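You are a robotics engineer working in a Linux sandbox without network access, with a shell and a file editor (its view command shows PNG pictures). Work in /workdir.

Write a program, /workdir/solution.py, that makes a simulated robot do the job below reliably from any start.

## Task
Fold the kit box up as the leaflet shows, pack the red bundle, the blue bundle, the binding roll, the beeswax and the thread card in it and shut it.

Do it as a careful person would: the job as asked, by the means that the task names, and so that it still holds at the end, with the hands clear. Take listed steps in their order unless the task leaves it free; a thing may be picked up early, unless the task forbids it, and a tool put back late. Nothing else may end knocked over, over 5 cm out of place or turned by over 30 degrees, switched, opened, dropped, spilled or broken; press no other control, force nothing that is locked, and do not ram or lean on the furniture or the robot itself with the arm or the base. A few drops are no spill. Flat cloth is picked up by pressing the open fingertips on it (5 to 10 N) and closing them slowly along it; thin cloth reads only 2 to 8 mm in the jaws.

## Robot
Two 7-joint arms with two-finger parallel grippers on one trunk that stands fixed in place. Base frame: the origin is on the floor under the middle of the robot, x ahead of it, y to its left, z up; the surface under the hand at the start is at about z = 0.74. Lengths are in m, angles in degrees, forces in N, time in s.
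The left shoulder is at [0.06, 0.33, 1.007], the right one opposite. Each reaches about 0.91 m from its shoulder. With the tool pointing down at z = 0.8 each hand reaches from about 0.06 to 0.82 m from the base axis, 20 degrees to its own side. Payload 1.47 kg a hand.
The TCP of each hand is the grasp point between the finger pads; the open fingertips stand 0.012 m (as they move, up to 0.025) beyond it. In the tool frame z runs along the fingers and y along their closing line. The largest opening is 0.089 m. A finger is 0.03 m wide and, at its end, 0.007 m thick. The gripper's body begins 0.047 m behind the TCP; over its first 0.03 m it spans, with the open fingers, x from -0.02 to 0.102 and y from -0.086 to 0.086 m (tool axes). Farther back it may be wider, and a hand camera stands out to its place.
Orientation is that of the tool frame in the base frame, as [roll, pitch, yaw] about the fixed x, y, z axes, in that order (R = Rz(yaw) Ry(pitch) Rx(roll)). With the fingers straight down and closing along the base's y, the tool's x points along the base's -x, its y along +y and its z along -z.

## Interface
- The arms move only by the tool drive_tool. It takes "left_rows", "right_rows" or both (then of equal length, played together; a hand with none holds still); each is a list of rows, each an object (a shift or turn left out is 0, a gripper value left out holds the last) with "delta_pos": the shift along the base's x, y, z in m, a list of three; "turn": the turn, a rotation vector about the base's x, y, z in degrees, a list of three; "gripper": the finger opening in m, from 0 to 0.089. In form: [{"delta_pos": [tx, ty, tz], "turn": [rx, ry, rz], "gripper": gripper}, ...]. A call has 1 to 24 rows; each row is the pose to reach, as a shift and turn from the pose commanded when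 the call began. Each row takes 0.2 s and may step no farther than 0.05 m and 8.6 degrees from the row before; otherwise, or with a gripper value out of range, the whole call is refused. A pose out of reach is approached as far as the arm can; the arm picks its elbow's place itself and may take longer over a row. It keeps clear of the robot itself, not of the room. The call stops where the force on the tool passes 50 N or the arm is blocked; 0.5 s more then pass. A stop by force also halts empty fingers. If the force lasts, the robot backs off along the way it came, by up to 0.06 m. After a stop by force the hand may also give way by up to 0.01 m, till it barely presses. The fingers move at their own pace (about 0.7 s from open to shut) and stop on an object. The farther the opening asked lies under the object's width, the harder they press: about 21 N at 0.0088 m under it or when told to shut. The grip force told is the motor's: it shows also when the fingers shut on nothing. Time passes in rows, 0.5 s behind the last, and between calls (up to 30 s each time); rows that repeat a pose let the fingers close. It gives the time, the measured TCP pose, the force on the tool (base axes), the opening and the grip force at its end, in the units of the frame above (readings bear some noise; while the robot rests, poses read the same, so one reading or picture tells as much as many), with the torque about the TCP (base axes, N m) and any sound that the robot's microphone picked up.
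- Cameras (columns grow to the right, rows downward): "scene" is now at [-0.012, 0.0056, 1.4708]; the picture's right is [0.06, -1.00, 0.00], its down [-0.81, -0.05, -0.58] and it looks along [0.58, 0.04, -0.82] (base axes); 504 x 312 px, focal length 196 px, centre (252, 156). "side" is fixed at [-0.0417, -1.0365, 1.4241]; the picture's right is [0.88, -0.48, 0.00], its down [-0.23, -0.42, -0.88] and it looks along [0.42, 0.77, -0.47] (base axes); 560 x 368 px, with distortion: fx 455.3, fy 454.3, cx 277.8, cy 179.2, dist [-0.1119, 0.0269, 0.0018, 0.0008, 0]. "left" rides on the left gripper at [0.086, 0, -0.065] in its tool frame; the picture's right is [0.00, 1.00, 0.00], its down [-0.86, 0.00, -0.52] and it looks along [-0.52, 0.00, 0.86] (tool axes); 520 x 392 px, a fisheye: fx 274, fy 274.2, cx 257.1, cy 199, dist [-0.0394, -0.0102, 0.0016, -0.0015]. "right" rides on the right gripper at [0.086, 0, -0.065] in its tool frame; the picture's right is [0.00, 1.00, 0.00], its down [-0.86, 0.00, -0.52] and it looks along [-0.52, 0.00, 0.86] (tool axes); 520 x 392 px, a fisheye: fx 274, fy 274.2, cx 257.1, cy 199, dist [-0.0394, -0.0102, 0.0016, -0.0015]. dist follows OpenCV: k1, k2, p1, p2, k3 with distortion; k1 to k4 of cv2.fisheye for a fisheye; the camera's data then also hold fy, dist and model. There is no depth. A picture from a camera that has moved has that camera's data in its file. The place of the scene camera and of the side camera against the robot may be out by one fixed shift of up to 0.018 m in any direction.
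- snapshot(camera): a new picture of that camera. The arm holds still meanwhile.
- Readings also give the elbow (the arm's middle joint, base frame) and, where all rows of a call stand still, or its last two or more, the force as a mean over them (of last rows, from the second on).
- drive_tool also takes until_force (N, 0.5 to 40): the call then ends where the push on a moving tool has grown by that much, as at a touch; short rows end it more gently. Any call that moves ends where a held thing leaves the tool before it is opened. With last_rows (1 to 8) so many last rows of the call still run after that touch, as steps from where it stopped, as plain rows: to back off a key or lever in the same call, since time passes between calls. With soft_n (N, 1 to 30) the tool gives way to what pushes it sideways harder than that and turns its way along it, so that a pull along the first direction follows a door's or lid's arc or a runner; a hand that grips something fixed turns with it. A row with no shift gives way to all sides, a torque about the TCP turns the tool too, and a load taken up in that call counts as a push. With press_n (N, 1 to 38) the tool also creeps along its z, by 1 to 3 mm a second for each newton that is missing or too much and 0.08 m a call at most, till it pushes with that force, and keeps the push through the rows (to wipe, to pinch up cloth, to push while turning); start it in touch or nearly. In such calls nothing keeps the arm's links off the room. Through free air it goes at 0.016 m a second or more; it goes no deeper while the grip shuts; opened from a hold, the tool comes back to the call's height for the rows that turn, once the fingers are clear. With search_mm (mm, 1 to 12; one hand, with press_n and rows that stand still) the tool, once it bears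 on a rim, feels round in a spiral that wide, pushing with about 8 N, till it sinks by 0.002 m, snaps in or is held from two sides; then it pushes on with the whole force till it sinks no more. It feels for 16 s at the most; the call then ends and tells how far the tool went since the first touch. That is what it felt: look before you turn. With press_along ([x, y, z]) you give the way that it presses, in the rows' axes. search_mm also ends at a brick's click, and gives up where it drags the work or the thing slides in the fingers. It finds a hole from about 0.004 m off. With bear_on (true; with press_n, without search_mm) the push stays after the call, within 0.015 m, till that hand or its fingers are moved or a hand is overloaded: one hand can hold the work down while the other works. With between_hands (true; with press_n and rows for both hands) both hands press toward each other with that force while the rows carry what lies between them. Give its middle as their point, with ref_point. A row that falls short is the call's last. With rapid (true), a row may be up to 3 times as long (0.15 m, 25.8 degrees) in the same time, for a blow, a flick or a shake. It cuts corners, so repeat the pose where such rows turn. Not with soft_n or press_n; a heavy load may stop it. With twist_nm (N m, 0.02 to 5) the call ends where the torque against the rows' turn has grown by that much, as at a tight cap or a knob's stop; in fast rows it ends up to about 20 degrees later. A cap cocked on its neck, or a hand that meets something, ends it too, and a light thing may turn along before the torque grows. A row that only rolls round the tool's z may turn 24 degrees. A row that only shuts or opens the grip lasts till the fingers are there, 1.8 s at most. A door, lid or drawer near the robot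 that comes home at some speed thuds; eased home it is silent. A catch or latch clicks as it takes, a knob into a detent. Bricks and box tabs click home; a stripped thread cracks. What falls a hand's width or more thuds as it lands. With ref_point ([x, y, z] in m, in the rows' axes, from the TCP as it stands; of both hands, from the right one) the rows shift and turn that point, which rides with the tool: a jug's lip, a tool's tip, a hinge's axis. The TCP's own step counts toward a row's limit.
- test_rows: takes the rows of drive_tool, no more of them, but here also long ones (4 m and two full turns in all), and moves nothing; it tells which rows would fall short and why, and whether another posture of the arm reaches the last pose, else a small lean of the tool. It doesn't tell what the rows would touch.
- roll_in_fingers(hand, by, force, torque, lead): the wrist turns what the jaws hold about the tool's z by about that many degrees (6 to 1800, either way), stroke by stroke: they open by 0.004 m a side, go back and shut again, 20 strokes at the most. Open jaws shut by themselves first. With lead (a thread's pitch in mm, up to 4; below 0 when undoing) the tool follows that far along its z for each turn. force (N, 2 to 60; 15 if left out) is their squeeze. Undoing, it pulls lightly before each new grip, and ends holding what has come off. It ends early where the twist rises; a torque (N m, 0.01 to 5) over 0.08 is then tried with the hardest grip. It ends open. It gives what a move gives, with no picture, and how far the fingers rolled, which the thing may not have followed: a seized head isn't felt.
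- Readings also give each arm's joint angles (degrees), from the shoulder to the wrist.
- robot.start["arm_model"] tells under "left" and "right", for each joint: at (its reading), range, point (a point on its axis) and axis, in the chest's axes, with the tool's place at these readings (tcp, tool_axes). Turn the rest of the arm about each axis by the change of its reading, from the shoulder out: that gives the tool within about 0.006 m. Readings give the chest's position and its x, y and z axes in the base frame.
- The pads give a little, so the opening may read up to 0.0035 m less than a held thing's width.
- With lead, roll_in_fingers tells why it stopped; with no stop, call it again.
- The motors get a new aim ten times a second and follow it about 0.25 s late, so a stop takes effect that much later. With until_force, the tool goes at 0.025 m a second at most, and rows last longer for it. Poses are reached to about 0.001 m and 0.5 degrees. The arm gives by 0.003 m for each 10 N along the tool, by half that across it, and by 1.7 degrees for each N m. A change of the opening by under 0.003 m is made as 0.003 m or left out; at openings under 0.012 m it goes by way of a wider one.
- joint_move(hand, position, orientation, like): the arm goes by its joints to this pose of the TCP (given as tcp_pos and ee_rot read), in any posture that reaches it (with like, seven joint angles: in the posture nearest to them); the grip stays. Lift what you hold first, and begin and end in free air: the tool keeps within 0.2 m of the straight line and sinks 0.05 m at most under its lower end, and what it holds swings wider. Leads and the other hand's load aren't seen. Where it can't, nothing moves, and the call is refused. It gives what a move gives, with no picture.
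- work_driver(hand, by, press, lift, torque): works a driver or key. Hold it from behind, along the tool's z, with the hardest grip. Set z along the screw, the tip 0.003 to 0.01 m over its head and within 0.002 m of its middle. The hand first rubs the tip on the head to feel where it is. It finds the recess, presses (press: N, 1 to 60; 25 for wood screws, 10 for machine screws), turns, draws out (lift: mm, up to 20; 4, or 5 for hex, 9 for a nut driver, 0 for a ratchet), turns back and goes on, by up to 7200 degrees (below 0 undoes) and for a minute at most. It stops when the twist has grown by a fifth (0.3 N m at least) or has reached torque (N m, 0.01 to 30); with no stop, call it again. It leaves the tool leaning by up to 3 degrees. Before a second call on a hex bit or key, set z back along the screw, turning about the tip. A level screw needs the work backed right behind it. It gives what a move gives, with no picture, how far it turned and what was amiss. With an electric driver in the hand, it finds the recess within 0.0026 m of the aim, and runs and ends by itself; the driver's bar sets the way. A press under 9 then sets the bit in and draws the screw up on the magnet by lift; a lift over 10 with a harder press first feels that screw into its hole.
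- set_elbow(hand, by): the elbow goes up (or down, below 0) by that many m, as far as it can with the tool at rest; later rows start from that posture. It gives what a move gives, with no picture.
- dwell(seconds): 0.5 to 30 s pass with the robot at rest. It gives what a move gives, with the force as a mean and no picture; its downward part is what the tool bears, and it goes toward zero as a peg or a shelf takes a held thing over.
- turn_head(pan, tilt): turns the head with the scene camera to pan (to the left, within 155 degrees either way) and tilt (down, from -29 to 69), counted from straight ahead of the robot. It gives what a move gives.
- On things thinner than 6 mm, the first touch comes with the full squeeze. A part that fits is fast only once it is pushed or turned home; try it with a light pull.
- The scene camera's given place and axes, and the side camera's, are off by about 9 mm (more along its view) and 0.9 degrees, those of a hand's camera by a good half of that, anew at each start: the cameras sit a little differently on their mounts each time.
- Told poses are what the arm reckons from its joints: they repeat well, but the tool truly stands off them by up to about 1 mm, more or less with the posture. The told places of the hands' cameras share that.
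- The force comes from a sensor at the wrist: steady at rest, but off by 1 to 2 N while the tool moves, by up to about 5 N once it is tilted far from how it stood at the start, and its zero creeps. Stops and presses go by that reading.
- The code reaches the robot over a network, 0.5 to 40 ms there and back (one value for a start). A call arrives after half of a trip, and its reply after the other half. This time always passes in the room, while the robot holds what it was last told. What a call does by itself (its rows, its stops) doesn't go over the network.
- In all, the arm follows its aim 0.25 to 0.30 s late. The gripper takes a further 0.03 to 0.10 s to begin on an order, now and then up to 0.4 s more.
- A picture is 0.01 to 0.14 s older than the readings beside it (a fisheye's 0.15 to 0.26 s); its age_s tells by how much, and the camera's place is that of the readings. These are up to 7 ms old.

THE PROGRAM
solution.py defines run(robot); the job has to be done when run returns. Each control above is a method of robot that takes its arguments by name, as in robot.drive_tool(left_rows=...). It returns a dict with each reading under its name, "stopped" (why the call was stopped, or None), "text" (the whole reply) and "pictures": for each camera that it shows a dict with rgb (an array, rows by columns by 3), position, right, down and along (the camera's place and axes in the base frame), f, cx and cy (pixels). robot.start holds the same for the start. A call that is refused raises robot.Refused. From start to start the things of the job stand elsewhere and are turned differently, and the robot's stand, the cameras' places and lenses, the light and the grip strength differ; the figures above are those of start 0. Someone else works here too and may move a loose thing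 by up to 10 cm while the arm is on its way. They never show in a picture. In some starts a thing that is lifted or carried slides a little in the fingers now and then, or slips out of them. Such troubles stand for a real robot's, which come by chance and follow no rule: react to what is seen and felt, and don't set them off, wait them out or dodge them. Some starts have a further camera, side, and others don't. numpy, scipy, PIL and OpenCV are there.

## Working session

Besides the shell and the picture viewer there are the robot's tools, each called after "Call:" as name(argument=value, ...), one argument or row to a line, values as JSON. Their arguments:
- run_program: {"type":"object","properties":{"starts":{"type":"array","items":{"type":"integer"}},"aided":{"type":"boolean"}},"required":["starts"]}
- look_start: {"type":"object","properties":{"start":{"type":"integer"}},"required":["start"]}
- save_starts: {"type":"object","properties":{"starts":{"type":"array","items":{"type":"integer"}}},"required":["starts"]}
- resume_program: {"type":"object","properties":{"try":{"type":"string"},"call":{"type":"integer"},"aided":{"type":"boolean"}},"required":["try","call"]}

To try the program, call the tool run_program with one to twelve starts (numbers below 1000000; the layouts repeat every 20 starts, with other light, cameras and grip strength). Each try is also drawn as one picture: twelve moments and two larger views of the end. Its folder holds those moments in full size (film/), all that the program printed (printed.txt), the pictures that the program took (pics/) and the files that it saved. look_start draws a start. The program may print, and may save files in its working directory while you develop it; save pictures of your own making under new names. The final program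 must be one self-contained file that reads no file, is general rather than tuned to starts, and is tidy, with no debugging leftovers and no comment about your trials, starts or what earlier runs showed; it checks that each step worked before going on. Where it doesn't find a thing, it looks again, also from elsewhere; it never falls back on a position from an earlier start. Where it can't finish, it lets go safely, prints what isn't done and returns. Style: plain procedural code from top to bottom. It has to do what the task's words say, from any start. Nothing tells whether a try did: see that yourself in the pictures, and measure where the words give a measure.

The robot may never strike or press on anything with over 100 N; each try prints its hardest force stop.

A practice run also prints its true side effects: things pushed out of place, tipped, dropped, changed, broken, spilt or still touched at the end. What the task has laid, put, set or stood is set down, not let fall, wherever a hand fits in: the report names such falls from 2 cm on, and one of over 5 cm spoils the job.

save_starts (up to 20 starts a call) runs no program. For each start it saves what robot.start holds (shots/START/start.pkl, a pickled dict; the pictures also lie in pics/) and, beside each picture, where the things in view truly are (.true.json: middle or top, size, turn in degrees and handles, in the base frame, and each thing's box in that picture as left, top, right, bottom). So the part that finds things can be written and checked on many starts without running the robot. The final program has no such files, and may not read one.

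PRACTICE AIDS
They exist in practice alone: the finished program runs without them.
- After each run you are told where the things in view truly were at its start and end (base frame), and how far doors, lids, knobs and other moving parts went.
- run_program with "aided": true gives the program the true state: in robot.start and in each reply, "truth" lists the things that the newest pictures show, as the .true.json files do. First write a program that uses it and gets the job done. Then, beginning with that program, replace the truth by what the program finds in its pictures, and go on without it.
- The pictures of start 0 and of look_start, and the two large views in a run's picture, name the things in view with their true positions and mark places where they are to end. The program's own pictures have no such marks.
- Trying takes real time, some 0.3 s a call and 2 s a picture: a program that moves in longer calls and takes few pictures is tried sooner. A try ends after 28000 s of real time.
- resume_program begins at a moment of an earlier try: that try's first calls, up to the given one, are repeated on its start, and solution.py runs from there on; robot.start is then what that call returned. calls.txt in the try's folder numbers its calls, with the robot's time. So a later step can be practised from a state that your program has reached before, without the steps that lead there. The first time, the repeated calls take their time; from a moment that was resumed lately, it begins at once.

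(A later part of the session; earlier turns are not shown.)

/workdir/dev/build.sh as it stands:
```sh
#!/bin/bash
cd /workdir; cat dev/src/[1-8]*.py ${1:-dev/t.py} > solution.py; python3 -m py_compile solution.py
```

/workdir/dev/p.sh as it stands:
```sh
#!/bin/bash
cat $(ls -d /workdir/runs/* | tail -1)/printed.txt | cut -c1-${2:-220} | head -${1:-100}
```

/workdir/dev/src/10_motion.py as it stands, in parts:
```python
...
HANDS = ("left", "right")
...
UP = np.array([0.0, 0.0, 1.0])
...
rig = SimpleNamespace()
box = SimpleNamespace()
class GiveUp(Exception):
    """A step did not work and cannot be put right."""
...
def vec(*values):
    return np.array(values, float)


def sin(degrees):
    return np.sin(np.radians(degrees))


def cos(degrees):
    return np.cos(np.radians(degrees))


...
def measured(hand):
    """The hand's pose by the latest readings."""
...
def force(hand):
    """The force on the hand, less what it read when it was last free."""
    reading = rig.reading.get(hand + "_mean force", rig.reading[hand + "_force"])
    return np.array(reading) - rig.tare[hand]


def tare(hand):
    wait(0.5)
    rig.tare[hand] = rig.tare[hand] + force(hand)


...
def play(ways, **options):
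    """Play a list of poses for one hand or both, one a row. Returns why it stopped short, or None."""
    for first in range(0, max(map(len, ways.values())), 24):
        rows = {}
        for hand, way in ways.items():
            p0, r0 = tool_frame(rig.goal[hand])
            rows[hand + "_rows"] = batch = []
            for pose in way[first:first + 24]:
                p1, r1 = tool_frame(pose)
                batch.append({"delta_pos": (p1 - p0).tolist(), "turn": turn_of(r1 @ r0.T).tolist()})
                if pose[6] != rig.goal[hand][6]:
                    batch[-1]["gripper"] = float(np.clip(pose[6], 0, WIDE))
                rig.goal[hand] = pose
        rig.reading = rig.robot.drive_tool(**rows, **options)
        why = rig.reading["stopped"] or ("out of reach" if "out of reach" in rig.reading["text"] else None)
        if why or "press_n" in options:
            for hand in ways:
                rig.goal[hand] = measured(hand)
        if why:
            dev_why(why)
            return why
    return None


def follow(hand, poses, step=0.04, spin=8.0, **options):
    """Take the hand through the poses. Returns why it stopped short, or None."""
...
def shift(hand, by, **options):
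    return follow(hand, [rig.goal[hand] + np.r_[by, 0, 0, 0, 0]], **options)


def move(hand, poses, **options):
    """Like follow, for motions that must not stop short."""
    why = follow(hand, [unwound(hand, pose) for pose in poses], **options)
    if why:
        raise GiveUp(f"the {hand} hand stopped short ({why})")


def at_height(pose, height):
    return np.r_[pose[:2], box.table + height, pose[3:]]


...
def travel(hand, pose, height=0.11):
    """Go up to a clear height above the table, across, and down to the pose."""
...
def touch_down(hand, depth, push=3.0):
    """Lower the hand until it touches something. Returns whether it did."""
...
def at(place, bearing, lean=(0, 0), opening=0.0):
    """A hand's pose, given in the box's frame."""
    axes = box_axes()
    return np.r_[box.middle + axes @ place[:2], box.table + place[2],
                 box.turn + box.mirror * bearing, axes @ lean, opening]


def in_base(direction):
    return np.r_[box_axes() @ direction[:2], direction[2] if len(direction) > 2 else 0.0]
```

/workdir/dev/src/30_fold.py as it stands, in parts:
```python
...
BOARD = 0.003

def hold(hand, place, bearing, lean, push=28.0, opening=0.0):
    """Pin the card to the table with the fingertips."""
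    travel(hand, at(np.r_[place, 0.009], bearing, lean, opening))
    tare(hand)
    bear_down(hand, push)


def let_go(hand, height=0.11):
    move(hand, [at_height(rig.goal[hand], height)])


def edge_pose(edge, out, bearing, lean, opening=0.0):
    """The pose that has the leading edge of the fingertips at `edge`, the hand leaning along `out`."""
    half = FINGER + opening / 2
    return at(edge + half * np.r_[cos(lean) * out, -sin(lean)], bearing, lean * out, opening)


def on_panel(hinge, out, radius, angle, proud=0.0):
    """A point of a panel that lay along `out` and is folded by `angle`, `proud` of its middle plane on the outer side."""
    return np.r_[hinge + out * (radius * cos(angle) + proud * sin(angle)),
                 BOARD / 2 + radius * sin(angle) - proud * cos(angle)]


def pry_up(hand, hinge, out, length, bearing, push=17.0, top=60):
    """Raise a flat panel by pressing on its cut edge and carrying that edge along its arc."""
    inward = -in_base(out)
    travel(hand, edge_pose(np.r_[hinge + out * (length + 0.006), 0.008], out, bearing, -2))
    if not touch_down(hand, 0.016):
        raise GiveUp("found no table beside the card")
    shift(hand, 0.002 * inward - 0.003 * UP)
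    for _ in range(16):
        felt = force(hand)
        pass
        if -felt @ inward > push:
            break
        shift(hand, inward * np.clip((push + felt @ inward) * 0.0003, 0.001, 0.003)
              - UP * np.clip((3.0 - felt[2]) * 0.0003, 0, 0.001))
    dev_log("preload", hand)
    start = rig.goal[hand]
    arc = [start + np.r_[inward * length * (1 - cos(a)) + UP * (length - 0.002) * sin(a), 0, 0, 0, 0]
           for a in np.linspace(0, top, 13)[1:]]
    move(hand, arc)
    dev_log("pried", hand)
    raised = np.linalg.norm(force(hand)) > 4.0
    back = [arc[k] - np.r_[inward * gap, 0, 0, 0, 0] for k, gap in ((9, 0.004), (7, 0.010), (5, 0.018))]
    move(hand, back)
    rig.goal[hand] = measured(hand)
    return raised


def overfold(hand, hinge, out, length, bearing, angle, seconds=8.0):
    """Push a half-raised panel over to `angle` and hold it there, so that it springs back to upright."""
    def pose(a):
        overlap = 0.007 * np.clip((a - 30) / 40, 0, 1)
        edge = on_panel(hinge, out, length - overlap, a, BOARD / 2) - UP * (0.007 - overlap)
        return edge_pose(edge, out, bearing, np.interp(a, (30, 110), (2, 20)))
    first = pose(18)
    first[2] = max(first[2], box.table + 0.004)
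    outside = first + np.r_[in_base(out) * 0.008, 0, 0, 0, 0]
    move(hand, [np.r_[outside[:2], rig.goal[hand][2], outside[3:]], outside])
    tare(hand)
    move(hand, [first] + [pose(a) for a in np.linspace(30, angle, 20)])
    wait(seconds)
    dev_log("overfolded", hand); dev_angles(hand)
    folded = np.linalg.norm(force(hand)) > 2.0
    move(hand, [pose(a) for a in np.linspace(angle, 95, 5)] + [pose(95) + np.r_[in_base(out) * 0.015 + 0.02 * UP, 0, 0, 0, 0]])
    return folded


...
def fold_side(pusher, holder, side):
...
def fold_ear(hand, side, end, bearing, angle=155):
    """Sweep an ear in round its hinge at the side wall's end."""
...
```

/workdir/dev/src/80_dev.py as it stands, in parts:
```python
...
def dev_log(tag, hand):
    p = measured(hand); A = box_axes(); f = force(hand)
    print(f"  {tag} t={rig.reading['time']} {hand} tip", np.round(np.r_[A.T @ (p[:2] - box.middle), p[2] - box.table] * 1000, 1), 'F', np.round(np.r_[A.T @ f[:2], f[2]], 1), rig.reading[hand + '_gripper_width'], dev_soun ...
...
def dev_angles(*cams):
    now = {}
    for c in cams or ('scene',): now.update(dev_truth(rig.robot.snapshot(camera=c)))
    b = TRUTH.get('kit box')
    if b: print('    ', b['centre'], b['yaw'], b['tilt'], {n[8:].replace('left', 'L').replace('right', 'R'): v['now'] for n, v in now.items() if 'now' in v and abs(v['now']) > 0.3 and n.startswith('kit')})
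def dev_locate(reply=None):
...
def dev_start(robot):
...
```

```bash
cd /workdir && dev/p.sh 6; cat runs/017_start9/calls.txt | tr '\n' ';' | sed 's/drive_tool/d/g; s/ s / /g'
```

```text
  drag t=12.9 left tip [  0.6 170.2   2.3] F [-2.4  1.   8. ] 0.06 
  drag t=12.9 right tip [   0.3 -259.8    2.6] F [-1.9 -0.5  7.6] 0.0596 
  dragged t=20.4 left tip [ -0.6 169.5   2.5] F [-4.6  0.1  9. ] 0.0604 
  dragged t=20.4 right tip [   0.1 -259.5    2.4] F [ 1.9  3.1 10.9] 0.06 
     [0.466, 0.069, 0.742] 166.0 0 {}
  drag t=30.6 left tip [  1.1 170.8   2.4] F [-2.5 -0.3  7.6] 0.06 
1 0.0 snapshot;2 3.5 d;3 4.6 d;4 5.6 dwell;5 9.1 d;6 10.2 d;7 11.2 dwell;8 12.9 d;9 18.3 d;10 20.4 d;11 21.7 d;12 21.8 snapshot;13 21.8 snapshot;14 22.6 d;15 23.8 d;16 24.8 dwell;17 25.5 d;18 26.8 set_elbow;19 27.9 d;20 28.9 dwell;21 30.6 d;22 35.2 d;23 36.5 d;24 36.5 snapshot;25 36.5 snapshot;26 38.5 d;27 39.6 d;28 40.6 dwell;29 42.1 d;30 43.7 d;31 45.2 d;32 45.2 snapshot;33 46.9 d;34 48.0 set_elbow;35 49.3 d;36 50.3 dwell;37 51.6 d;38 52.3 d;39 53.0 d;40 53.8 d;41 54.5 d;42 55.2 d;43 55.9 d;44 56.7 d;45 57.4 d;46 58.1 d;47 58.8 d;48 59.6 d;49 60.3 d;50 61.0 d;51 64.0 d;52 65.1 d;53 65.1 snapshot;54 66.0 d;55 67.0 dwell;56 71.8 d;57 80.3 dwell;58 80.3 snapshot;59 82.2 d;60 82.2 snapshot;61 84.5 d;62 85.2 d;63 86.5 d;64 88.0 d;65 88.8 set_elbow;66 89.5 d;67 91.3 d;68 92.4 d;69 93.4 dwell;70 94.9 d;71 96.5 d;72 98.0 d;73 98.0 snapshot;74 99.1 d;75 100.2 d;76 101.2 dwell;77 102.5 d;78 103.2 d;79 103.9 d;80 104.7 d;81 105.4 d;82 106.1 d;83 106.8 d;84 107.6 d;85 108.3 d;86 109.0 d;87 109.7 d;88 110.5 d;89 111.2 d;90 111.9 d;91 112.7 d;92 115.6 d;93 116.7 d;94 116.7 snapshot;95 117.8 d;96 118.8 dwell;97 123.6 d;98 132.1 dwell;99 132.1 snapshot;100 134.0 d;101 134.0 snapshot;102 136.2 d;103 137.0 d;104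 138.2 d;105 139.8 d;106 140.5 d;107 142.2 d;108 143.3 d;109 144.3 dwell;110 145.8 d;111 147.4 d;112 148.9 d;113 148.9 snapshot;114 150.2 d;115 151.4 d;116 152.4 dwell;117 156.5 d;118 162.0 dwell;119 162.0 snapshot;120 163.9 d;121 165.9 d;122 167.8 d;123 168.8 dwell;124 172.9 d;125 178.4 dwell;126 178.4 snapshot;127 179.5 d;128 179.6 snapshot;129 181.9 d;130 182.6 d;131 183.5 d;
```

View /workdir/runs/017_start9/film.png

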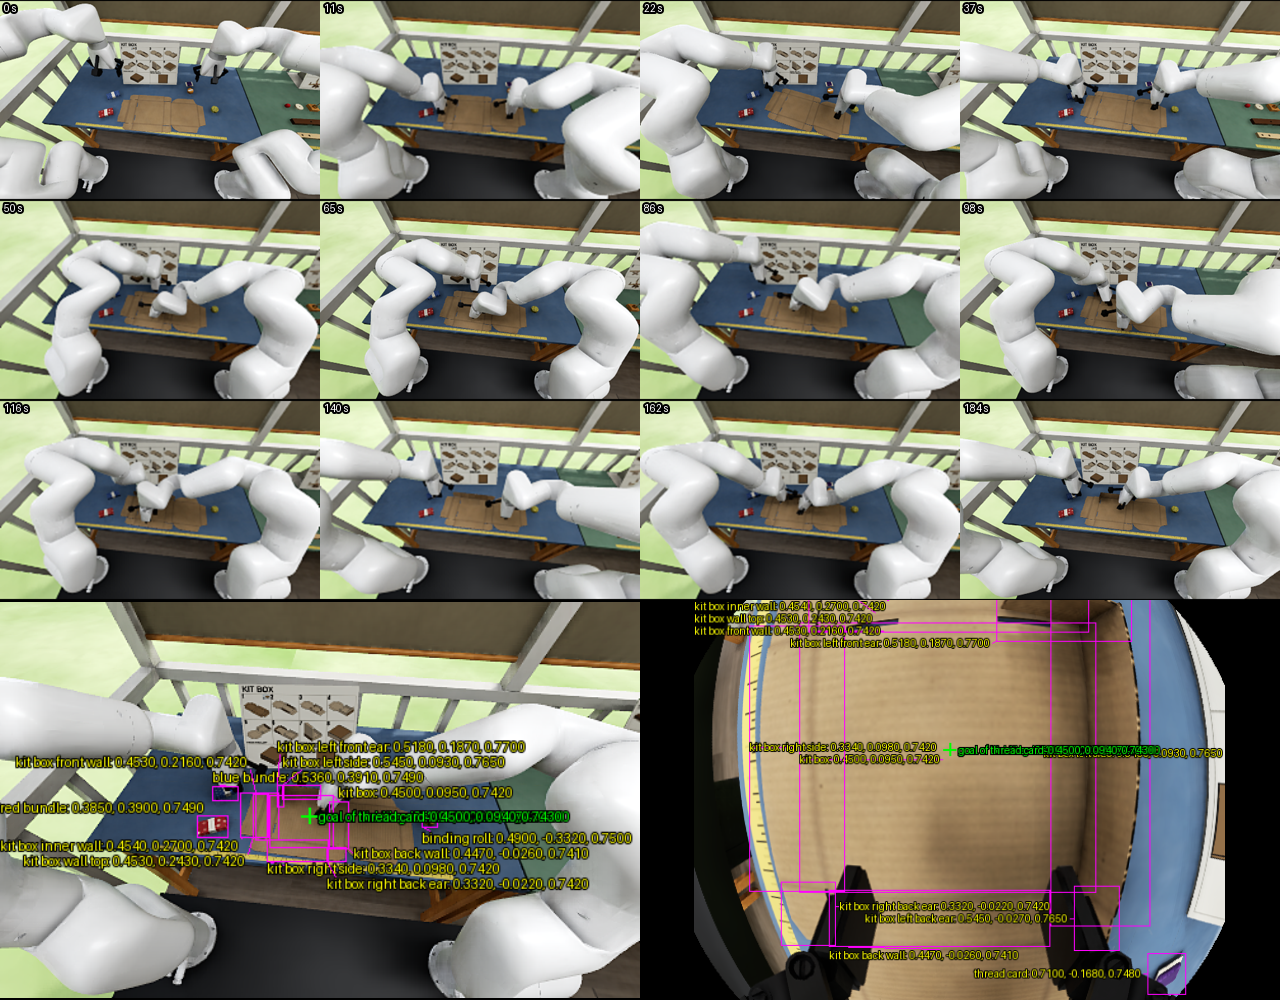

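```bash
cd /workdir && cat > dev/t.py <<'EOF'
def run(robot):
    dev_start(robot)
    F, K = box.front_hand, box.lid_hand
    dev_log('s', K); dev_log('   hold', F)
    out = vec(-1, 0); inward = -in_base(out); length = 0.0485
    start = rig.goal[K]
    for a in (2,4,6,8,10,13,16,20,25,30,40):
        move(K, [start + np.r_[inward * length * (1 - cos(a)) + UP * (length - 0.002) * sin(a), 0, 0, 0, 0]])
        dev_log(f'a{a}', K); dev_log('   hold', F); dev_angles(K)
EOF
dev/build.sh
```

```text
(no output)
```

Call:
resume_program(
  try="017_start9",
  call=91,
  aided=true,
)

```text
start 9: the program ran to its end; ended at 121 s after 23 calls; force stops 0; side effects: kit box is still touched; kit box right side is still touched; picture: runs/018_start9/film.png
truly, at the start (base frame, m): kit box middle [0.427, 0.109, 0.741], turned -178.0 degrees; red bundle middle [0.385, 0.39, 0.749], turned 115.0 degrees; kit box inside top [0.427, 0.107, 0.743], turned -178.0 degrees; blue bundle middle [0.536, 0.391, 0.749], turned -58.0 degrees; binding roll middle [0.49, -0.332, 0.75], turned 164.0 degrees; beeswax middle [0.638, -0.173, 0.749], turned -67.0 degrees; thread card middle [0.71, -0.168, 0.748], turned -169.0 degrees; kit box left lid wing middle [0.541, -0.127, 0.741], turned to 0.0 degrees (shut 90.0, open 0.0); kit box lid flap middle [0.439, -0.238, 0.741], turned to 0.0 degrees (shut 90.0, open 0.0); kit box lid middle [0.436, -0.127, 0.741], turned to 0.0 degrees (shut 90.0, open 0.0); kit box inner wall middle [0.421, 0.284, 0.741], turned to 0.0 degrees (shut 90.0, open 0.0); kit box wall top middle [0.422, 0.257, 0.741], turned to -0.0 degrees (shut 90.0, open 0.0); kit box front wall middle [0.423, 0.229, 0.741], turned to -0.0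 degrees (shut 90.0, open 0.0); kit box left front ear middle [0.539, 0.235, 0.741], turned to -0.0 degrees (shut 90.0, open 0.0); kit box right lid wing middle [0.33, -0.134, 0.741], turned to 0.0 degrees (shut 90.0, open 0.0); kit box left back ear middle [0.547, -0.008, 0.741], turned to 0.0 degrees (shut 90.0, open 0.0)
truly, at the end (base frame, m): kit box middle [0.455, 0.094, 0.741], turned 178.0 degrees; red bundle middle [0.385, 0.39, 0.749], turned 115.0 degrees; kit box inside top [0.455, 0.092, 0.743], turned 178.0 degrees; blue bundle middle [0.536, 0.391, 0.749], turned -58.0 degrees; binding roll middle [0.49, -0.332, 0.75], turned 164.0 degrees; beeswax middle [0.638, -0.173, 0.749], turned -67.0 degrees; thread card middle [0.71, -0.168, 0.748], turned -169.0 degrees; kit box right side middle [0.343, 0.098, 0.755], turned to 33.4 degrees (shut 90.0, open 0.0); kit box left side middle [0.549, 0.09, 0.766], turned to 83.9 degrees (shut 90.0, open 0.0); kit box front wall middle [0.459, 0.215, 0.742], turned to 0.0 degrees (shut 90.0, open 0.0); kit box left front ear middle [0.556, 0.212, 0.765], turned to -5.3 degrees (shut 90.0, open 0.0); kit box right front ear middle [0.348, 0.221, 0.755], turned to 0.0 degrees (shut 90.0, open 0.0); kit box right back ear middle [0.339, -0.022, 0.755], turned to 0.1 degrees (shut 90.0, open 0.0); kit box wall top middle [0.46, 0.242, 0.742], turned to -0.0 degrees (shut 90.0, open 0.0); kit box back wall middle [0.45, -0.027, 0.741], turned to 0.0 degrees (shut 90.0, open 0.0); kit box left back ear middle [0.546, -0.03, 0.765], turned to -5.2 degrees (shut 90.0, open 0.0)
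truly, parts that move: kit box left lid wing turns from 90 (shut) to 0 (open) degrees: 0 at the start, 0 to 0.1 on the way, 0.1 at the end; kit box lid flap turns from 90 (shut) to 0 (open) degrees: 0 at the start, 0 to 0 on the way, 0 at the end; kit box lid turns from 90 (shut) to 0 (open) degrees: 0 at the start, 0 to 0 on the way, 0 at the end; kit box inner wall turns from 90 (shut) to 0 (open) degrees: 0 at the start, 0 to 0.1 on the way, 0 at the end; kit box wall top turns from 90 (shut) to 0 (open) degrees: -0 at the start, -0 to -0 on the way, -0 at the end; kit box front wall turns from 90 (shut) to 0 (open) degrees: -0 at the start, -0 to 0.1 on the way, 0 at the end; kit box left front ear turns from 90 (shut) to 0 (open) degrees: -0 at the start, -17.6 to -0 on the way, -5.3 at the end; kit box right lid wing turns from 90 (shut) to 0 (open) degrees: 0 at the start, 0 to 0.1 on the way, 0 at the end
': -5.3, 'L back ear': -5.2}
  a4 t=114.1 right tip [-142.     1.6   -0.3] F [-13.3  -1.2   3.7] 0.0 
     hold t=114.1 left tip [29.4 16.5  6.4] F [ 2.1  1.3 27. ] 0.0 
     [0.453, 0.094, 0.741] 177.0 0 {'L side': 83.9, 'L front ear': -5.3, 'L back ear': -5.2}
  a6 t=114.9 right tip [-141.9    1.6   -0.3] F [-13.4   0.    1.7] 0.0 
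     hold t=114.9 left tip [29.4 16.5  6.4] F [ 2.3  1.3 26.7] 0.0 
     [0.453, 0.094, 0.741] 177.0 0 {'L side': 83.9, 'L front ear': -5.3, 'L back ear': -5.2}
  a8 t=115.6 right tip [-141.5    1.2    0.8] F [-12.7   0.5  -0.4] 0.0 
     hold t=115.6 left tip [29.8 16.4  6.4] F [ 2.9  1.1 26.5] 0.0 
     [0.454, 0.094, 0.741] 178.0 0 {'R side': 1.3, 'L side': 83.9, 'L front ear': -5.3, 'L back ear': -5.2}
  a10 t=116.4 right tip [-141.4    0.9    2. ] F [-13.2  -0.4  -0.3] 0.0 
     hold t=116.4 left tip [29.9 16.4  6.4] F [ 3.   1.1 26.2] 0.0 
     [0.454, 0.094, 0.741] 178.0 0 {'R side': 2.5, 'L side': 83.9, 'L front ear': -5.3, 'L back ear': -5.2}
  a13 t=117.1 right tip [-141.1    1.     4.8] F [-13.   -0.7  -1.1] 0.0 
     hold t=117.1 left tip [29.9 16.4  6.4] F [ 3.2  1.  26.3] 0.0 
     [0.454, 0.094, 0.741] 178.0 0 {'R side': 5.9, 'L side': 83.9, 'L front ear': -5.3, 'L back ear': -5.2}
  a16 t=117.9 right tip [-140.7    0.8    6.9] F [-13.1  -0.7  -1.2] 0.0 
     hold t=117.9 left tip [30.  16.4  6.4] F [ 3.1  1.  26.6] 0.0 
     [0.454, 0.094, 0.741] 178.0 0 {'R side': 8.3, 'L side': 83.9, 'L front ear': -5.3, 'L back ear': -5.2}
  a20 t=118.6 right tip [-140.1    0.6    9.3] F [-13.5  -1.1  -1.8] 0.0 
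     hold t=118.6 left tip [29.8 16.3  6.3] F [ 3.5  0.9 26.1] 0.0 
     [0.454, 0.094, 0.741] 178.0 0 {'R side': 11.5, 'L side': 83.9, 'L front ear': -5.3, 'L back ear': -5.2}
  a25 t=119.3 right tip [-138.9    0.4   12.4] F [-13.9  -0.5  -1.9] 0.0 
     hold t=119.3 left tip [29.9 16.3  6.3] F [ 4.   0.3 27.6] 0.0 
     [0.454, 0.094, 0.741] 178.0 0 {'R side': 15.3, 'L side': 83.9, 'L front ear': -5.3, 'L back ear': -5.2}
  a30 t=120.1 right tip [-137.2    0.1   17. ] F [-14.5  -1.2  -0.4] 0.0 
     hold t=120.1 left tip [30.1 16.3  6.3] F [ 4.3  0.2 27.1] 0.0 
     [0.454, 0.094, 0.741] 178.0 0 {'R side': 21.1, 'L side': 83.9, 'L front ear': -5.3, 'L back ear': -5.2}
  a40 t=120.8 right tip [-132.2    0.2   25.9] F [-15.   -3.1   3.8] 0.0 
     hold t=120.8 left tip [30.2 16.3  6.3] F [ 4.6  0.  26.6] 0.0 
     [0.455, 0.094, 0.741] 178.0 0 {'R side': 33.4, 'L side': 83.9, 'L front ear': -5.3, 'L back ear': -5.2}
```

```bash
cd /workdir && dev/p.sh 50
```

```text
  s t=112.7 right tip [-144.4    2.    -0.1] F [-17.4  -3.2  10.8] 0.0 
     hold t=112.7 left tip [27.5 16.   6.5] F [-0.5  1.4 28.1] 0.0 
  a2 t=113.4 right tip [-144.2    2.    -0.1] F [-16.8  -1.9   8.4] 0.0 
     hold t=113.4 left tip [27.9 16.   6.5] F [ 0.1  1.4 27.9] 0.0 
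     [0.451, 0.094, 0.741] 177.0 0 {'L side': 84.0, 'L front ear': -5.3, 'L back ear': -5.2}
  a4 t=114.1 right tip [-142.     1.6   -0.3] F [-13.3  -1.2   3.7] 0.0 
     hold t=114.1 left tip [29.4 16.5  6.4] F [ 2.1  1.3 27. ] 0.0 
     [0.453, 0.094, 0.741] 177.0 0 {'L side': 83.9, 'L front ear': -5.3, 'L back ear': -5.2}
  a6 t=114.9 right tip [-141.9    1.6   -0.3] F [-13.4   0.    1.7] 0.0 
     hold t=114.9 left tip [29.4 16.5  6.4] F [ 2.3  1.3 26.7] 0.0 
     [0.453, 0.094, 0.741] 177.0 0 {'L side': 83.9, 'L front ear': -5.3, 'L back ear': -5.2}
  a8 t=115.6 right tip [-141.5    1.2    0.8] F [-12.7   0.5  -0.4] 0.0 
     hold t=115.6 left tip [29.8 16.4  6.4] F [ 2.9  1.1 26.5] 0.0 
     [0.454, 0.094, 0.741] 178.0 0 {'R side': 1.3, 'L side': 83.9, 'L front ear': -5.3, 'L back ear': -5.2}
  a10 t=116.4 right tip [-141.4    0.9    2. ] F [-13.2  -0.4  -0.3] 0.0 
     hold t=116.4 left tip [29.9 16.4  6.4] F [ 3.   1.1 26.2] 0.0 
     [0.454, 0.094, 0.741] 178.0 0 {'R side': 2.5, 'L side': 83.9, 'L front ear': -5.3, 'L back ear': -5.2}
  a13 t=117.1 right tip [-141.1    1.     4.8] F [-13.   -0.7  -1.1] 0.0 
     hold t=117.1 left tip [29.9 16.4  6.4] F [ 3.2  1.  26.3] 0.0 
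     [0.454, 0.094, 0.741] 178.0 0 {'R side': 5.9, 'L side': 83.9, 'L front ear': -5.3, 'L back ear': -5.2}
  a16 t=117.9 right tip [-140.7    0.8    6.9] F [-13.1  -0.7  -1.2] 0.0 
     hold t=117.9 left tip [30.  16.4  6.4] F [ 3.1  1.  26.6] 0.0 
     [0.454, 0.094, 0.741] 178.0 0 {'R side': 8.3, 'L side': 83.9, 'L front ear': -5.3, 'L back ear': -5.2}
  a20 t=118.6 right tip [-140.1    0.6    9.3] F [-13.5  -1.1  -1.8] 0.0 
     hold t=118.6 left tip [29.8 16.3  6.3] F [ 3.5  0.9 26.1] 0.0 
     [0.454, 0.094, 0.741] 178.0 0 {'R side': 11.5, 'L side': 83.9, 'L front ear': -5.3, 'L back ear': -5.2}
  a25 t=119.3 right tip [-138.9    0.4   12.4] F [-13.9  -0.5  -1.9] 0.0 
     hold t=119.3 left tip [29.9 16.3  6.3] F [ 4.   0.3 27.6] 0.0 
     [0.454, 0.094, 0.741] 178.0 0 {'R side': 15.3, 'L side': 83.9, 'L front ear': -5.3, 'L back ear': -5.2}
  a30 t=120.1 right tip [-137.2    0.1   17. ] F [-14.5  -1.2  -0.4] 0.0 
     hold t=120.1 left tip [30.1 16.3  6.3] F [ 4.3  0.2 27.1] 0.0 
     [0.454, 0.094, 0.741] 178.0 0 {'R side': 21.1, 'L side': 83.9, 'L front ear': -5.3, 'L back ear': -5.2}
  a40 t=120.8 right tip [-132.2    0.2   25.9] F [-15.   -3.1   3.8] 0.0 
     hold t=120.8 left tip [30.2 16.3  6.3] F [ 4.6  0.  26.6] 0.0 
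     [0.455, 0.094, 0.741] 178.0 0 {'R side': 33.4, 'L side': 83.9, 'L front ear': -5.3, 'L back ear': -5.2}
```

```bash
cd /workdir && python3 - <<'EOF'
p='/workdir/dev/src/30_fold.py'
s=open(p).read()
old=s[s.index('def pry_up('):s.index('def overfold(')]
new='''def pry_up(hand, hinge, out, length, bearing, push=18.0, top=60):
    """Raise a flat panel by pressing on its cut edge and carrying that edge along its arc."""
    inward = -in_base(out)
    press = dict(press_n=push, press_along=inward.tolist())

    def arc(angles, start=0):
        return [rig.goal[hand] + np.r_[length * (inward * (cos(start) - cos(a)) + UP * (sin(a) - sin(start))), 0, 0, 0, 0]
                for a in angles]
    travel(hand, edge_pose(np.r_[hinge + out * (length + 0.006), 0.008], out, bearing, -2))
    if not touch_down(hand, 0.016):
        raise GiveUp("found no table beside the card")
    shift(hand, 0.002 * inward - 0.003 * UP)
    play({hand: [rig.goal[hand]] * 12}, **press)
    dev_log("preload", hand); dev_log("   other", HANDS[hand == "left"])
    play({hand: arc(np.linspace(0, 32, 17)[1:])}, **press)
    dev_log("lifted", hand); dev_log("   other", HANDS[hand == "left"]); dev_angles(hand)
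    angle = math.degrees(math.asin(np.clip((rig.goal[hand][2] - box.table) / length, 0, 1)))
    way = arc(np.linspace(angle, top, 7)[1:], angle)
    move(hand, way)
    dev_log("pried", hand); dev_angles(hand)
    raised = np.linalg.norm(force(hand)) > 4.0
    move(hand, [way[k] - np.r_[inward * gap, 0, 0, 0, 0] for k, gap in ((4, 0.005), (2, 0.012), (0, 0.02))])
    rig.goal[hand] = measured(hand)
    return raised


'''
s=s.replace(old,new)
s=s.replace("push=28.0, opening=0.0","push=32.0, opening=0.0")
s=s.replace('''    move(hand, [at_height(rig.goal[hand], height)])
''','''    if follow(hand, [at_height(rig.goal[hand], height)]):
        move(hand, [at_height(rig.goal[hand], height)])
''')
open(p,'w').write(s)
EOF
cat > dev/t.py <<'EOF'
def run(robot):
    dev_start(robot)
    F, K = box.front_hand, box.lid_hand
    fold_side(K, F, -1)
    travel(K, at(vec(-0.1, -0.2, 0.12), 90))
    let_go(F); travel(F, at(vec(0, 0.2, 0.12), -90))
    hold(K, vec(0, -0.05), 90, (0, -20), 15); dev_locate()
    for s in (1, -1): fold_ear(F, s, 1, -90)
    dev_angles(F)
    travel(F, at(vec(0, 0.2, 0.12), -90))
    let_go(K); travel(K, at(vec(0, -0.2, 0.12), 90))
    hold(F, vec(0, 0.05), -90, (0, 20), 15); dev_locate()
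    for s in (1, -1): fold_ear(K, s, -1, 90)
    travel(K, at(vec(0, -0.25, 0.2), 90)); let_go(F); travel(F, at(vec(0, 0.25, 0.2), -90)); 
    dev_angles(F, K, 'scene', 'side')
EOF
dev/build.sh
```

```text
(no output)
```

Call:
resume_program(
  try="017_start9",
  call=66,
  aided=true,
)

```text
start 9: the program ran to its end; ended at 229 s after 91 calls; force stops 0; side effects: none; picture: runs/019_start9/film.png
truly, at the start (base frame, m): kit box middle [0.427, 0.109, 0.741], turned -178.0 degrees; red bundle middle [0.385, 0.39, 0.749], turned 115.0 degrees; kit box inside top [0.427, 0.107, 0.743], turned -178.0 degrees; blue bundle middle [0.536, 0.391, 0.749], turned -58.0 degrees; binding roll middle [0.49, -0.332, 0.75], turned 164.0 degrees; beeswax middle [0.638, -0.173, 0.749], turned -67.0 degrees; thread card middle [0.71, -0.168, 0.748], turned -169.0 degrees; kit box left lid wing middle [0.541, -0.127, 0.741], turned to 0.0 degrees (shut 90.0, open 0.0); kit box lid flap middle [0.439, -0.238, 0.741], turned to 0.0 degrees (shut 90.0, open 0.0); kit box lid middle [0.436, -0.127, 0.741], turned to 0.0 degrees (shut 90.0, open 0.0); kit box inner wall middle [0.421, 0.284, 0.741], turned to 0.0 degrees (shut 90.0, open 0.0); kit box wall top middle [0.422, 0.257, 0.741], turned to -0.0 degrees (shut 90.0, open 0.0); kit box front wall middle [0.423, 0.229, 0.741], turned to -0.0 degrees (shut 90.0, open 0.0); kit box left front ear middle [0.539, 0.235, 0.741], turned to -0.0 degrees (shut 90.0, open 0.0); kit box right lid wing middle [0.33, -0.134, 0.741], turned to 0.0 degrees (shut 90.0, open 0.0); kit box left back ear middle [0.547, -0.008, 0.741], turned to 0.0 degrees (shut 90.0, open 0.0)
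truly, at the end (base frame, m): kit box middle [0.45, 0.096, 0.742], turned 179.0 degrees; red bundle middle [0.385, 0.39, 0.749], turned 115.0 degrees; kit box inside top [0.45, 0.094, 0.743], turned 179.0 degrees; blue bundle middle [0.536, 0.391, 0.749], turned -58.0 degrees; binding roll middle [0.49, -0.332, 0.75], turned 164.0 degrees; beeswax middle [0.638, -0.173, 0.749], turned -67.0 degrees; thread card middle [0.71, -0.168, 0.748], turned -169.0 degrees; kit box lid middle [0.445, -0.14, 0.741], turned to 0.0 degrees (shut 90.0, open 0.0); kit box inner wall middle [0.453, 0.271, 0.742], turned to 0.0 degrees (shut 90.0, open 0.0); kit box lid flap middle [0.443, -0.251, 0.742], turned to 0.0 degrees (shut 90.0, open 0.0); kit box wall top middle [0.452, 0.244, 0.742], turned to -0.0 degrees (shut 90.0, open 0.0); kit box left lid wing middle [0.551, -0.146, 0.742], turned to 0.1 degrees (shut 90.0, open 0.0); kit box right lid wing middle [0.34, -0.142, 0.742], turned to 0.0 degrees (shut 90.0, open 0.0); kit box back wall middle [0.447, -0.025, 0.742], turned to -0.0 degrees (shut 90.0, open 0.0); kit box front wall middle [0.452, 0.217, 0.742], turned to 0.0 degrees (shut 90.0, open 0.0); kit box left front ear middle [0.518, 0.189, 0.77], turned to 88.3 degrees (shut 90.0, open 0.0)
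truly, parts that move: kit box left lid wing turns from 90 (shut) to 0 (open) degrees: 0 at the start, 0 to 0.1 on the way, 0.1 at the end; kit box lid flap turns from 90 (shut) to 0 (open) degrees: 0 at the start, 0 to 0 on the way, 0 at the end; kit box lid turns from 90 (shut) to 0 (open) degrees: 0 at the start, 0 to 0 on the way, 0 at the end; kit box inner wall turns from 90 (shut) to 0 (open) degrees: 0 at the start, 0 to 0.1 on the way, 0 at the end; kit box wall top turns from 90 (shut) to 0 (open) degrees: -0 at the start, -0 to -0 on the way, -0 at the end; kit box front wall turns from 90 (shut) to 0 (open) degrees: -0 at the start, -0 to 0.1 on the way, 0 at the end; kit box left front ear turns from 90 (shut) to 0 (open) degrees: -0 at the start, -17.6 to 152.3 on the way, 88.3 at the end; kit box right lid wing turns from 90 (shut) to 0 (open) degrees: 0 at the start, 0 to 0.1 on the way, 0 at the end
  preload t=106.2 right tip [-142.3    1.7   -0. ] F [-13.6  -3.1  10.1] 0.0 
     other t=106.2 left tip [30.9 12.2  6.4] F [-3.1  0.7 32.4] 0.0 
  lifted t=109.9 right tip [-128.9   -0.4   20. ] F [-17.5  -3.1   2.2] 0.0 
     other t=109.9 left tip [36.9 13.3  6.5] F [ 4.5  1.1 32.3] 0.0 
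     [0.457, 0.094, 0.741] 178.0 0 {'R side': 24.8, 'L side': 83.9, 'L front ear': -5.3, 'L back ear': -5.2}
  pried t=111.7 right tip [-99.2   1.3  46.3] F [-6.5 -1.7  6. ] 0.0 
     [0.457, 0.094, 0.741] 178.0 0 {'R side': 72.6, 'L side': 83.9, 'L front ear': -5.3, 'L back ear': -5.2}
  overfolded t=128.0 right tip [-61.    1.2  23.2] F [-4.  -3.9  9.8] 0.0 
     [0.457, 0.094, 0.741] 178.0 0 {'R side': 146.2, 'L side': 83.9, 'R front ear': -27.9, 'R back ear': -27.9, 'L front ear': -5.3, 'L back ear': -5.2}
     [0.457, 0.094, 0.741] 178.0 0 {'L side': 83.9, 'R side': 86.3, 'L front ear': -5.3, 'R back ear': -12.4, 'R front ear': -12.3, 'L back ear': -5.2}
  ear t=158.6 left tip [63.3 64.6 12. ] F [0.2 1.1 0.6] 0.0 
     [0.45, 0.097, 0.741] 179.0 0 {'L front ear': 152.0, 'L side': 80.6, 'L back ear': -5.2, 'R side': 86.2, 'R back ear': -12.4}
  ear t=175.2 left tip [-65.4  65.4  11.5] F [ 0.6 -0.5 -1. ] 0.0 
     [0.451, 0.097, 0.741] 179.0 0 {'R front ear': 154.2, 'R side': 82.7, 'L side': 80.5, 'L back ear': -5.2, 'R back ear': -12.4}
     [0.451, 0.097, 0.741] 179.0 0 {'R front ear': 90.4, 'L side': 80.5, 'L back ear': -5.2, 'R side': 82.6, 'R back ear': -12.4}
  ear t=205.1 right tip [ 63.5 -65.2  11.2] F [-0.5  0.1  0.1] 0.0 
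     [0.45, 0.096, 0.741] 179.0 0 {'L back ear': 152.4, 'R front ear': 90.3, 'L front ear': 88.3, 'L side': 81.3, 'R side': 82.6}
  ear t=220.2 right tip [-63.9 -64.4  12.3] F [ 0.4 -0.2  0.1] 0.0 
     [0.45, 0.096, 0.741] 179.0 0 {'R back ear': 154.4, 'L front ear': 88.3, 'R front ear': 90.3, 'R side': 82.3, 'L side': 81.2}
     [0.45, 0.096, 0.742] 179.0 0 {'L front ear': 88.3}
```

```bash
cd /workdir && dev/p.sh 50
```

```text
  preload t=106.2 right tip [-142.3    1.7   -0. ] F [-13.6  -3.1  10.1] 0.0 
     other t=106.2 left tip [30.9 12.2  6.4] F [-3.1  0.7 32.4] 0.0 
  lifted t=109.9 right tip [-128.9   -0.4   20. ] F [-17.5  -3.1   2.2] 0.0 
     other t=109.9 left tip [36.9 13.3  6.5] F [ 4.5  1.1 32.3] 0.0 
     [0.457, 0.094, 0.741] 178.0 0 {'R side': 24.8, 'L side': 83.9, 'L front ear': -5.3, 'L back ear': -5.2}
  pried t=111.7 right tip [-99.2   1.3  46.3] F [-6.5 -1.7  6. ] 0.0 
     [0.457, 0.094, 0.741] 178.0 0 {'R side': 72.6, 'L side': 83.9, 'L front ear': -5.3, 'L back ear': -5.2}
  overfolded t=128.0 right tip [-61.    1.2  23.2] F [-4.  -3.9  9.8] 0.0 
     [0.457, 0.094, 0.741] 178.0 0 {'R side': 146.2, 'L side': 83.9, 'R front ear': -27.9, 'R back ear': -27.9, 'L front ear': -5.3, 'L back ear': -5.2}
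     [0.457, 0.094, 0.741] 178.0 0 {'L side': 83.9, 'R side': 86.3, 'L front ear': -5.3, 'R back ear': -12.4, 'R front ear': -12.3, 'L back ear': -5.2}
  ear t=158.6 left tip [63.3 64.6 12. ] F [0.2 1.1 0.6] 0.0 
     [0.45, 0.097, 0.741] 179.0 0 {'L front ear': 152.0, 'L side': 80.6, 'L back ear': -5.2, 'R side': 86.2, 'R back ear': -12.4}
  ear t=175.2 left tip [-65.4  65.4  11.5] F [ 0.6 -0.5 -1. ] 0.0 
     [0.451, 0.097, 0.741] 179.0 0 {'R front ear': 154.2, 'R side': 82.7, 'L side': 80.5, 'L back ear': -5.2, 'R back ear': -12.4}
     [0.451, 0.097, 0.741] 179.0 0 {'R front ear': 90.4, 'L side': 80.5, 'L back ear': -5.2, 'R side': 82.6, 'R back ear': -12.4}
  ear t=205.1 right tip [ 63.5 -65.2  11.2] F [-0.5  0.1  0.1] 0.0 
     [0.45, 0.096, 0.741] 179.0 0 {'L back ear': 152.4, 'R front ear': 90.3, 'L front ear': 88.3, 'L side': 81.3, 'R side': 82.6}
  ear t=220.2 right tip [-63.9 -64.4  12.3] F [ 0.4 -0.2  0.1] 0.0 
     [0.45, 0.096, 0.741] 179.0 0 {'R back ear': 154.4, 'L front ear': 88.3, 'R front ear': 90.3, 'R side': 82.3, 'L side': 81.2}
     [0.45, 0.096, 0.742] 179.0 0 {'L front ear': 88.3}
```

```bash
cd /workdir && tail -2 runs/019_start9/calls.txt
cat >> dev/src/30_fold.py <<'EOF'


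def roll_front():
    hand, holder = box.front_hand, box.lid_hand
    out, hinge = vec(0, 1), vec(0, 0.0966)
    hold(holder, vec(0, -0.05), 90, (0, -20), 25); dev_locate()
    pry_up(hand, hinge, out, 0.1014, 0, push=10, top=55)
    dev_locate()
    lean, opening = 25, 0.042

    def pushing(v, z):
        return edge_pose(vec(0, v, z), out, 0, lean, opening)
    way = [pushing(*on_panel(hinge, out, 0.088, a, BOARD / 2)[1:]) for a in np.linspace(20, 90, 12)]
    outside = way[0] + np.r_[in_base(out) * 0.022, 0, 0, 0, 0]
    move(hand, [np.r_[outside[:2], rig.goal[hand][2], outside[3:]], outside])
    tare(hand)
    move(hand, way)
    dev_log('up', hand); dev_angles(hand, holder)
    for part in (np.linspace(10, 50, 5), np.linspace(60, 90, 4)):
        move(hand, [pushing(0.0966 - 0.040 * sin(a) + 0.0015 * cos(a), 0.0495 + 0.040 * cos(a) + 0.0015 * sin(a)) for a in part])
        dev_log('over', hand); dev_angles(hand, holder)

    def squeezing(a):
        tilt = lean * (1 - a / 90)
        inner = vec(0.0899 - 0.030 * cos(a) - 0.0015 * sin(a), 0.0495 - 0.030 * sin(a) + 0.0015 * cos(a))
        gap = (0.0975 - inner[0]) / cos(tilt)
        return at(np.r_[0, inner + gap / 2 * vec(cos(tilt), -sin(tilt))], 0, (0, tilt), gap)
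    for a in range(10, 81, 10):
        move(hand, [squeezing(a - 5), squeezing(a)])
        dev_log(f'squeeze {a}', hand); dev_angles(hand)
    last = squeezing(90); last[6] = 0
    move(hand, [last] * 6)
    dev_log('shut', hand); dev_angles(hand, holder); print(rig.reading['text'])
    last[6] = 0.03
    move(hand, [last] * 4)
    let_go(hand); dev_angles(hand, holder)
EOF
cat > dev/t.py <<'EOF'
def run(robot):
    dev_start(robot)
    F, K = box.front_hand, box.lid_hand
    roll_front()
EOF
dev/build.sh
```

```text
156 229.3 s snapshot
157 229.3 s snapshot
```

Call:
resume_program(
  try="019_start9",
  call=153,
  aided=true,
)

```text
start 9: the program ran to its end; ended at 278 s after 54 calls; force stops 0; side effects: kit box is still touched; picture: runs/020_start9/film.png
truly, at the start (base frame, m): kit box middle [0.427, 0.109, 0.741], turned -178.0 degrees; red bundle middle [0.385, 0.39, 0.749], turned 115.0 degrees; kit box inside top [0.427, 0.107, 0.743], turned -178.0 degrees; blue bundle middle [0.536, 0.391, 0.749], turned -58.0 degrees; binding roll middle [0.49, -0.332, 0.75], turned 164.0 degrees; beeswax middle [0.638, -0.173, 0.749], turned -67.0 degrees; thread card middle [0.71, -0.168, 0.748], turned -169.0 degrees; kit box left lid wing middle [0.541, -0.127, 0.741], turned to 0.0 degrees (shut 90.0, open 0.0); kit box lid flap middle [0.439, -0.238, 0.741], turned to 0.0 degrees (shut 90.0, open 0.0); kit box lid middle [0.436, -0.127, 0.741], turned to 0.0 degrees (shut 90.0, open 0.0); kit box inner wall middle [0.421, 0.284, 0.741], turned to 0.0 degrees (shut 90.0, open 0.0); kit box wall top middle [0.422, 0.257, 0.741], turned to -0.0 degrees (shut 90.0, open 0.0); kit box front wall middle [0.423, 0.229, 0.741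], turned to -0.0 degrees (shut 90.0, open 0.0); kit box left front ear middle [0.539, 0.235, 0.741], turned to -0.0 degrees (shut 90.0, open 0.0); kit box right lid wing middle [0.33, -0.134, 0.741], turned to 0.0 degrees (shut 90.0, open 0.0); kit box left back ear middle [0.547, -0.008, 0.741], turned to 0.0 degrees (shut 90.0, open 0.0)
truly, at the end (base frame, m): kit box middle [0.451, 0.097, 0.741], turned 179.0 degrees; red bundle middle [0.385, 0.39, 0.749], turned 115.0 degrees; kit box inside top [0.451, 0.095, 0.743], turned 179.0 degrees; blue bundle middle [0.536, 0.391, 0.749], turned -58.0 degrees; binding roll middle [0.49, -0.332, 0.75], turned 164.0 degrees; beeswax middle [0.638, -0.173, 0.749], turned -67.0 degrees; thread card middle [0.71, -0.168, 0.748], turned -169.0 degrees; kit box back wall middle [0.45, -0.024, 0.741], turned to 0.0 degrees (shut 90.0, open 0.0); kit box right back ear middle [0.382, 0.005, 0.769], turned to 90.0 degrees (shut 90.0, open 0.0); kit box left back ear middle [0.519, 0.002, 0.769], turned to 88.8 degrees (shut 90.0, open 0.0); kit box right side middle [0.357, 0.098, 0.765], turned to 82.2 degrees (shut 90.0, open 0.0); kit box left side middle [0.547, 0.096, 0.765], turned to 81.2 degrees (shut 90.0, open 0.0); kit box left front ear middle [0.519, 0.19, 0.77], turned to 88.3 degrees (shut 90.0, open 0.0); kit box right front ear middle [0.387, 0.191, 0.769], turned to 90.3 degrees (shut 90.0, open 0.0); kit box front wall middle [0.453, 0.218, 0.742], turned to 0.8 degrees (shut 90.0, open 0.0); kit box wall top middle [0.453, 0.245, 0.742], turned to -0.0 degrees (shut 90.0, open 0.0)
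truly, parts that move: kit box left lid wing turns from 90 (shut) to 0 (open) degrees: 0 at the start, 0 to 0.1 on the way, 0.1 at the end; kit box lid flap turns from 90 (shut) to 0 (open) degrees: 0 at the start, 0 to 0 on the way, 0 at the end; kit box lid turns from 90 (shut) to 0 (open) degrees: 0 at the start, 0 to 0 on the way, -0 at the end; kit box inner wall turns from 90 (shut) to 0 (open) degrees: 0 at the start, 0 to 0.2 on the way, 0.2 at the end; kit box wall top turns from 90 (shut) to 0 (open) degrees: -0 at the start, -0 to -0 on the way, -0 at the end; kit box front wall turns from 90 (shut) to 0 (open) degrees: -0 at the start, -0 to 0.8 on the way, 0.8 at the end; kit box left front ear turns from 90 (shut) to 0 (open) degrees: -0 at the start, -5.3 to 152.3 on the way, 88.3 at the end; kit box right lid wing turns from 90 (shut) to 0 (open) degrees: 0 at the start, 0 to 0 on the way, 0 at the end
ront ear': 88.3, 'R front ear': 90.3, 'R back ear': 90.0, 'L back ear': 88.8, 'R side': 82.2}
  squeeze 40 t=269.1 left tip [ 0.2 80.9 27.5] F [-0.4 -0.   0.5] 0.032 
     [0.451, 0.097, 0.741] 179.0 0 {'front wall': 0.8, 'L front ear': 88.3, 'R front ear': 90.3, 'R back ear': 90.0, 'L back ear': 88.8, 'R side': 82.2}
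  squeeze 50 t=270.6 left tip [ 0.6 82.9 25.3] F [-0.7 -0.   0.5] 0.0288 
     [0.451, 0.097, 0.741] 179.0 0 {'front wall': 0.8, 'L front ear': 88.3, 'R front ear': 90.3, 'R back ear': 90.0, 'L back ear': 88.8, 'R side': 82.2}
  squeeze 60 t=271.5 left tip [-0.2 85.1 22.8] F [-0.9 -0.   0.6] 0.024 
     [0.451, 0.097, 0.741] 179.0 0 {'front wall': 0.8, 'R front ear': 90.3, 'L front ear': 88.3, 'R back ear': 90.0, 'L back ear': 88.8, 'R side': 82.2}
  squeeze 70 t=272.4 left tip [ 0.6 88.3 20.9] F [-0.9 -0.   0.6] 0.0208 
     [0.451, 0.097, 0.741] 179.0 0 {'front wall': 0.8, 'L front ear': 88.3, 'R front ear': 90.3, 'R back ear': 90.0, 'L back ear': 88.8, 'R side': 82.2}
  squeeze 80 t=273.4 left tip [ 0.5 90.8 20.2] F [-0.7 -0.   0.9] 0.014 
     [0.451, 0.097, 0.741] 179.0 0 {'front wall': 0.8, 'L front ear': 88.3, 'R front ear': 90.3, 'R back ear': 90.0, 'L back ear': 88.8, 'R side': 82.2}
  shut t=275.1 left tip [ 0.6 93.  19.6] F [-0.9 -0.   1.1] 0.0 
     [0.451, 0.097, 0.741] 179.0 0 {'front wall': 0.8, 'L front ear': 88.3, 'R front ear': 90.3, 'R back ear': 90.0, 'L back ear': 88.8, 'R side': 82.2}
time: 275.1
left_tcp_pos: [0.453, 0.1901, 0.7843]
left_ee_rot: [179.8, -0.3, -0.8]
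left_force: [-0.3, 0.1, 0.2]
left_mean force: [-0.31, 0.13, 0.13]
left_torque: [-0.01, -0.06, 0.0]
left_gripper_width: 0.0
left_grip_force: 22.6
left_joint angles: [28.6, 9.7, -8.7, 140.1, 3.0, 30.0, 16.5]
left_elbow: [0.152, 0.289, 1.2871]
right_tcp_pos: [0.4495, 0.0384, 0.7703]
right_ee_rot: [179.1, -20.5, 89.4]
right_force: [-1.6, -0.9, 24.9]
right_mean force: [-1.36, -0.87, 24.88]
right_still pressing with: 25
right_torque: [-0.2, 0.08, -0.01]
right_gripper_width: 0.0
right_grip_force: 21.7
right_joint angles: [3.8, 30.5, 35.7, 126.3, -3.2, 15.6, -52.6]
right_elbow: [0.2429, -0.2871, 1.238]
left joints allow a turn about the tool's z of: [200.0, -200.0]
chest position: [-0.0004, -0.0, 1.007]
chest axes: [[1.0, 0.0, 0.0004], [0.0, 1.0, 0.0], [-0.0004, 0.0, 1.0]]
head pan, tilt: [6.0, 54.2]
     [0.451, 0.097, 0.741] 179.0 0 {'R back ear': 90.0, 'L back ear': 88.8, 'R side': 82.2, 'L side': 81.2, 'L front ear': 88.3, 'R front ear': 90.3, 'front wall': 0.8}
```

```bash
cd /workdir && dev/p.sh 9; python3 dev/view.py $(ls runs/020_start9/pics/*left.png | head -2) -c 2 -s 1.2
```

```text
  preload t=248.9 left tip [  1.5 203.1  -0.1] F [-0.4  7.1  6.6] 0.0 
     other t=248.9 right tip [ -0.6 -49.7   7.2] F [-2.9 -2.7 25.5] 0.0 
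  lifted t=252.6 left tip [  0.4 182.3  49.9] F [ 0.1  0.3 -0. ] 0.0 
     other t=252.6 right tip [ -0.5 -50.    7.2] F [-3.  -3.2 26.1] 0.0 
     [0.451, 0.097, 0.741] 179.0 0 {'R back ear': 90.0, 'L back ear': 88.8, 'front wall': 0.8, 'R side': 82.2, 'L side': 81.2, 'L front ear': 88.3}
  pried t=254.5 left tip [  0.1 152.2  83.8] F [ 0.2  0.3 -0. ] 0.0 
     [0.451, 0.097, 0.741] 179.0 0 {'R back ear': 90.0, 'L back ear': 88.8, 'R side': 82.2, 'front wall': 0.8, 'L side': 81.2, 'L front ear': 88.3}
  up t=261.4 left tip [  0.8 123.3  78.4] F [ 0.1  0.1 -0.2] 0.042 
     [0.451, 0.097, 0.741] 179.0 0 {'R back ear': 90.0, 'L back ear': 88.8, 'front wall': 0.8, 'L front ear': 88.3, 'R front ear': 90.3, 'R side': 82.2}
```

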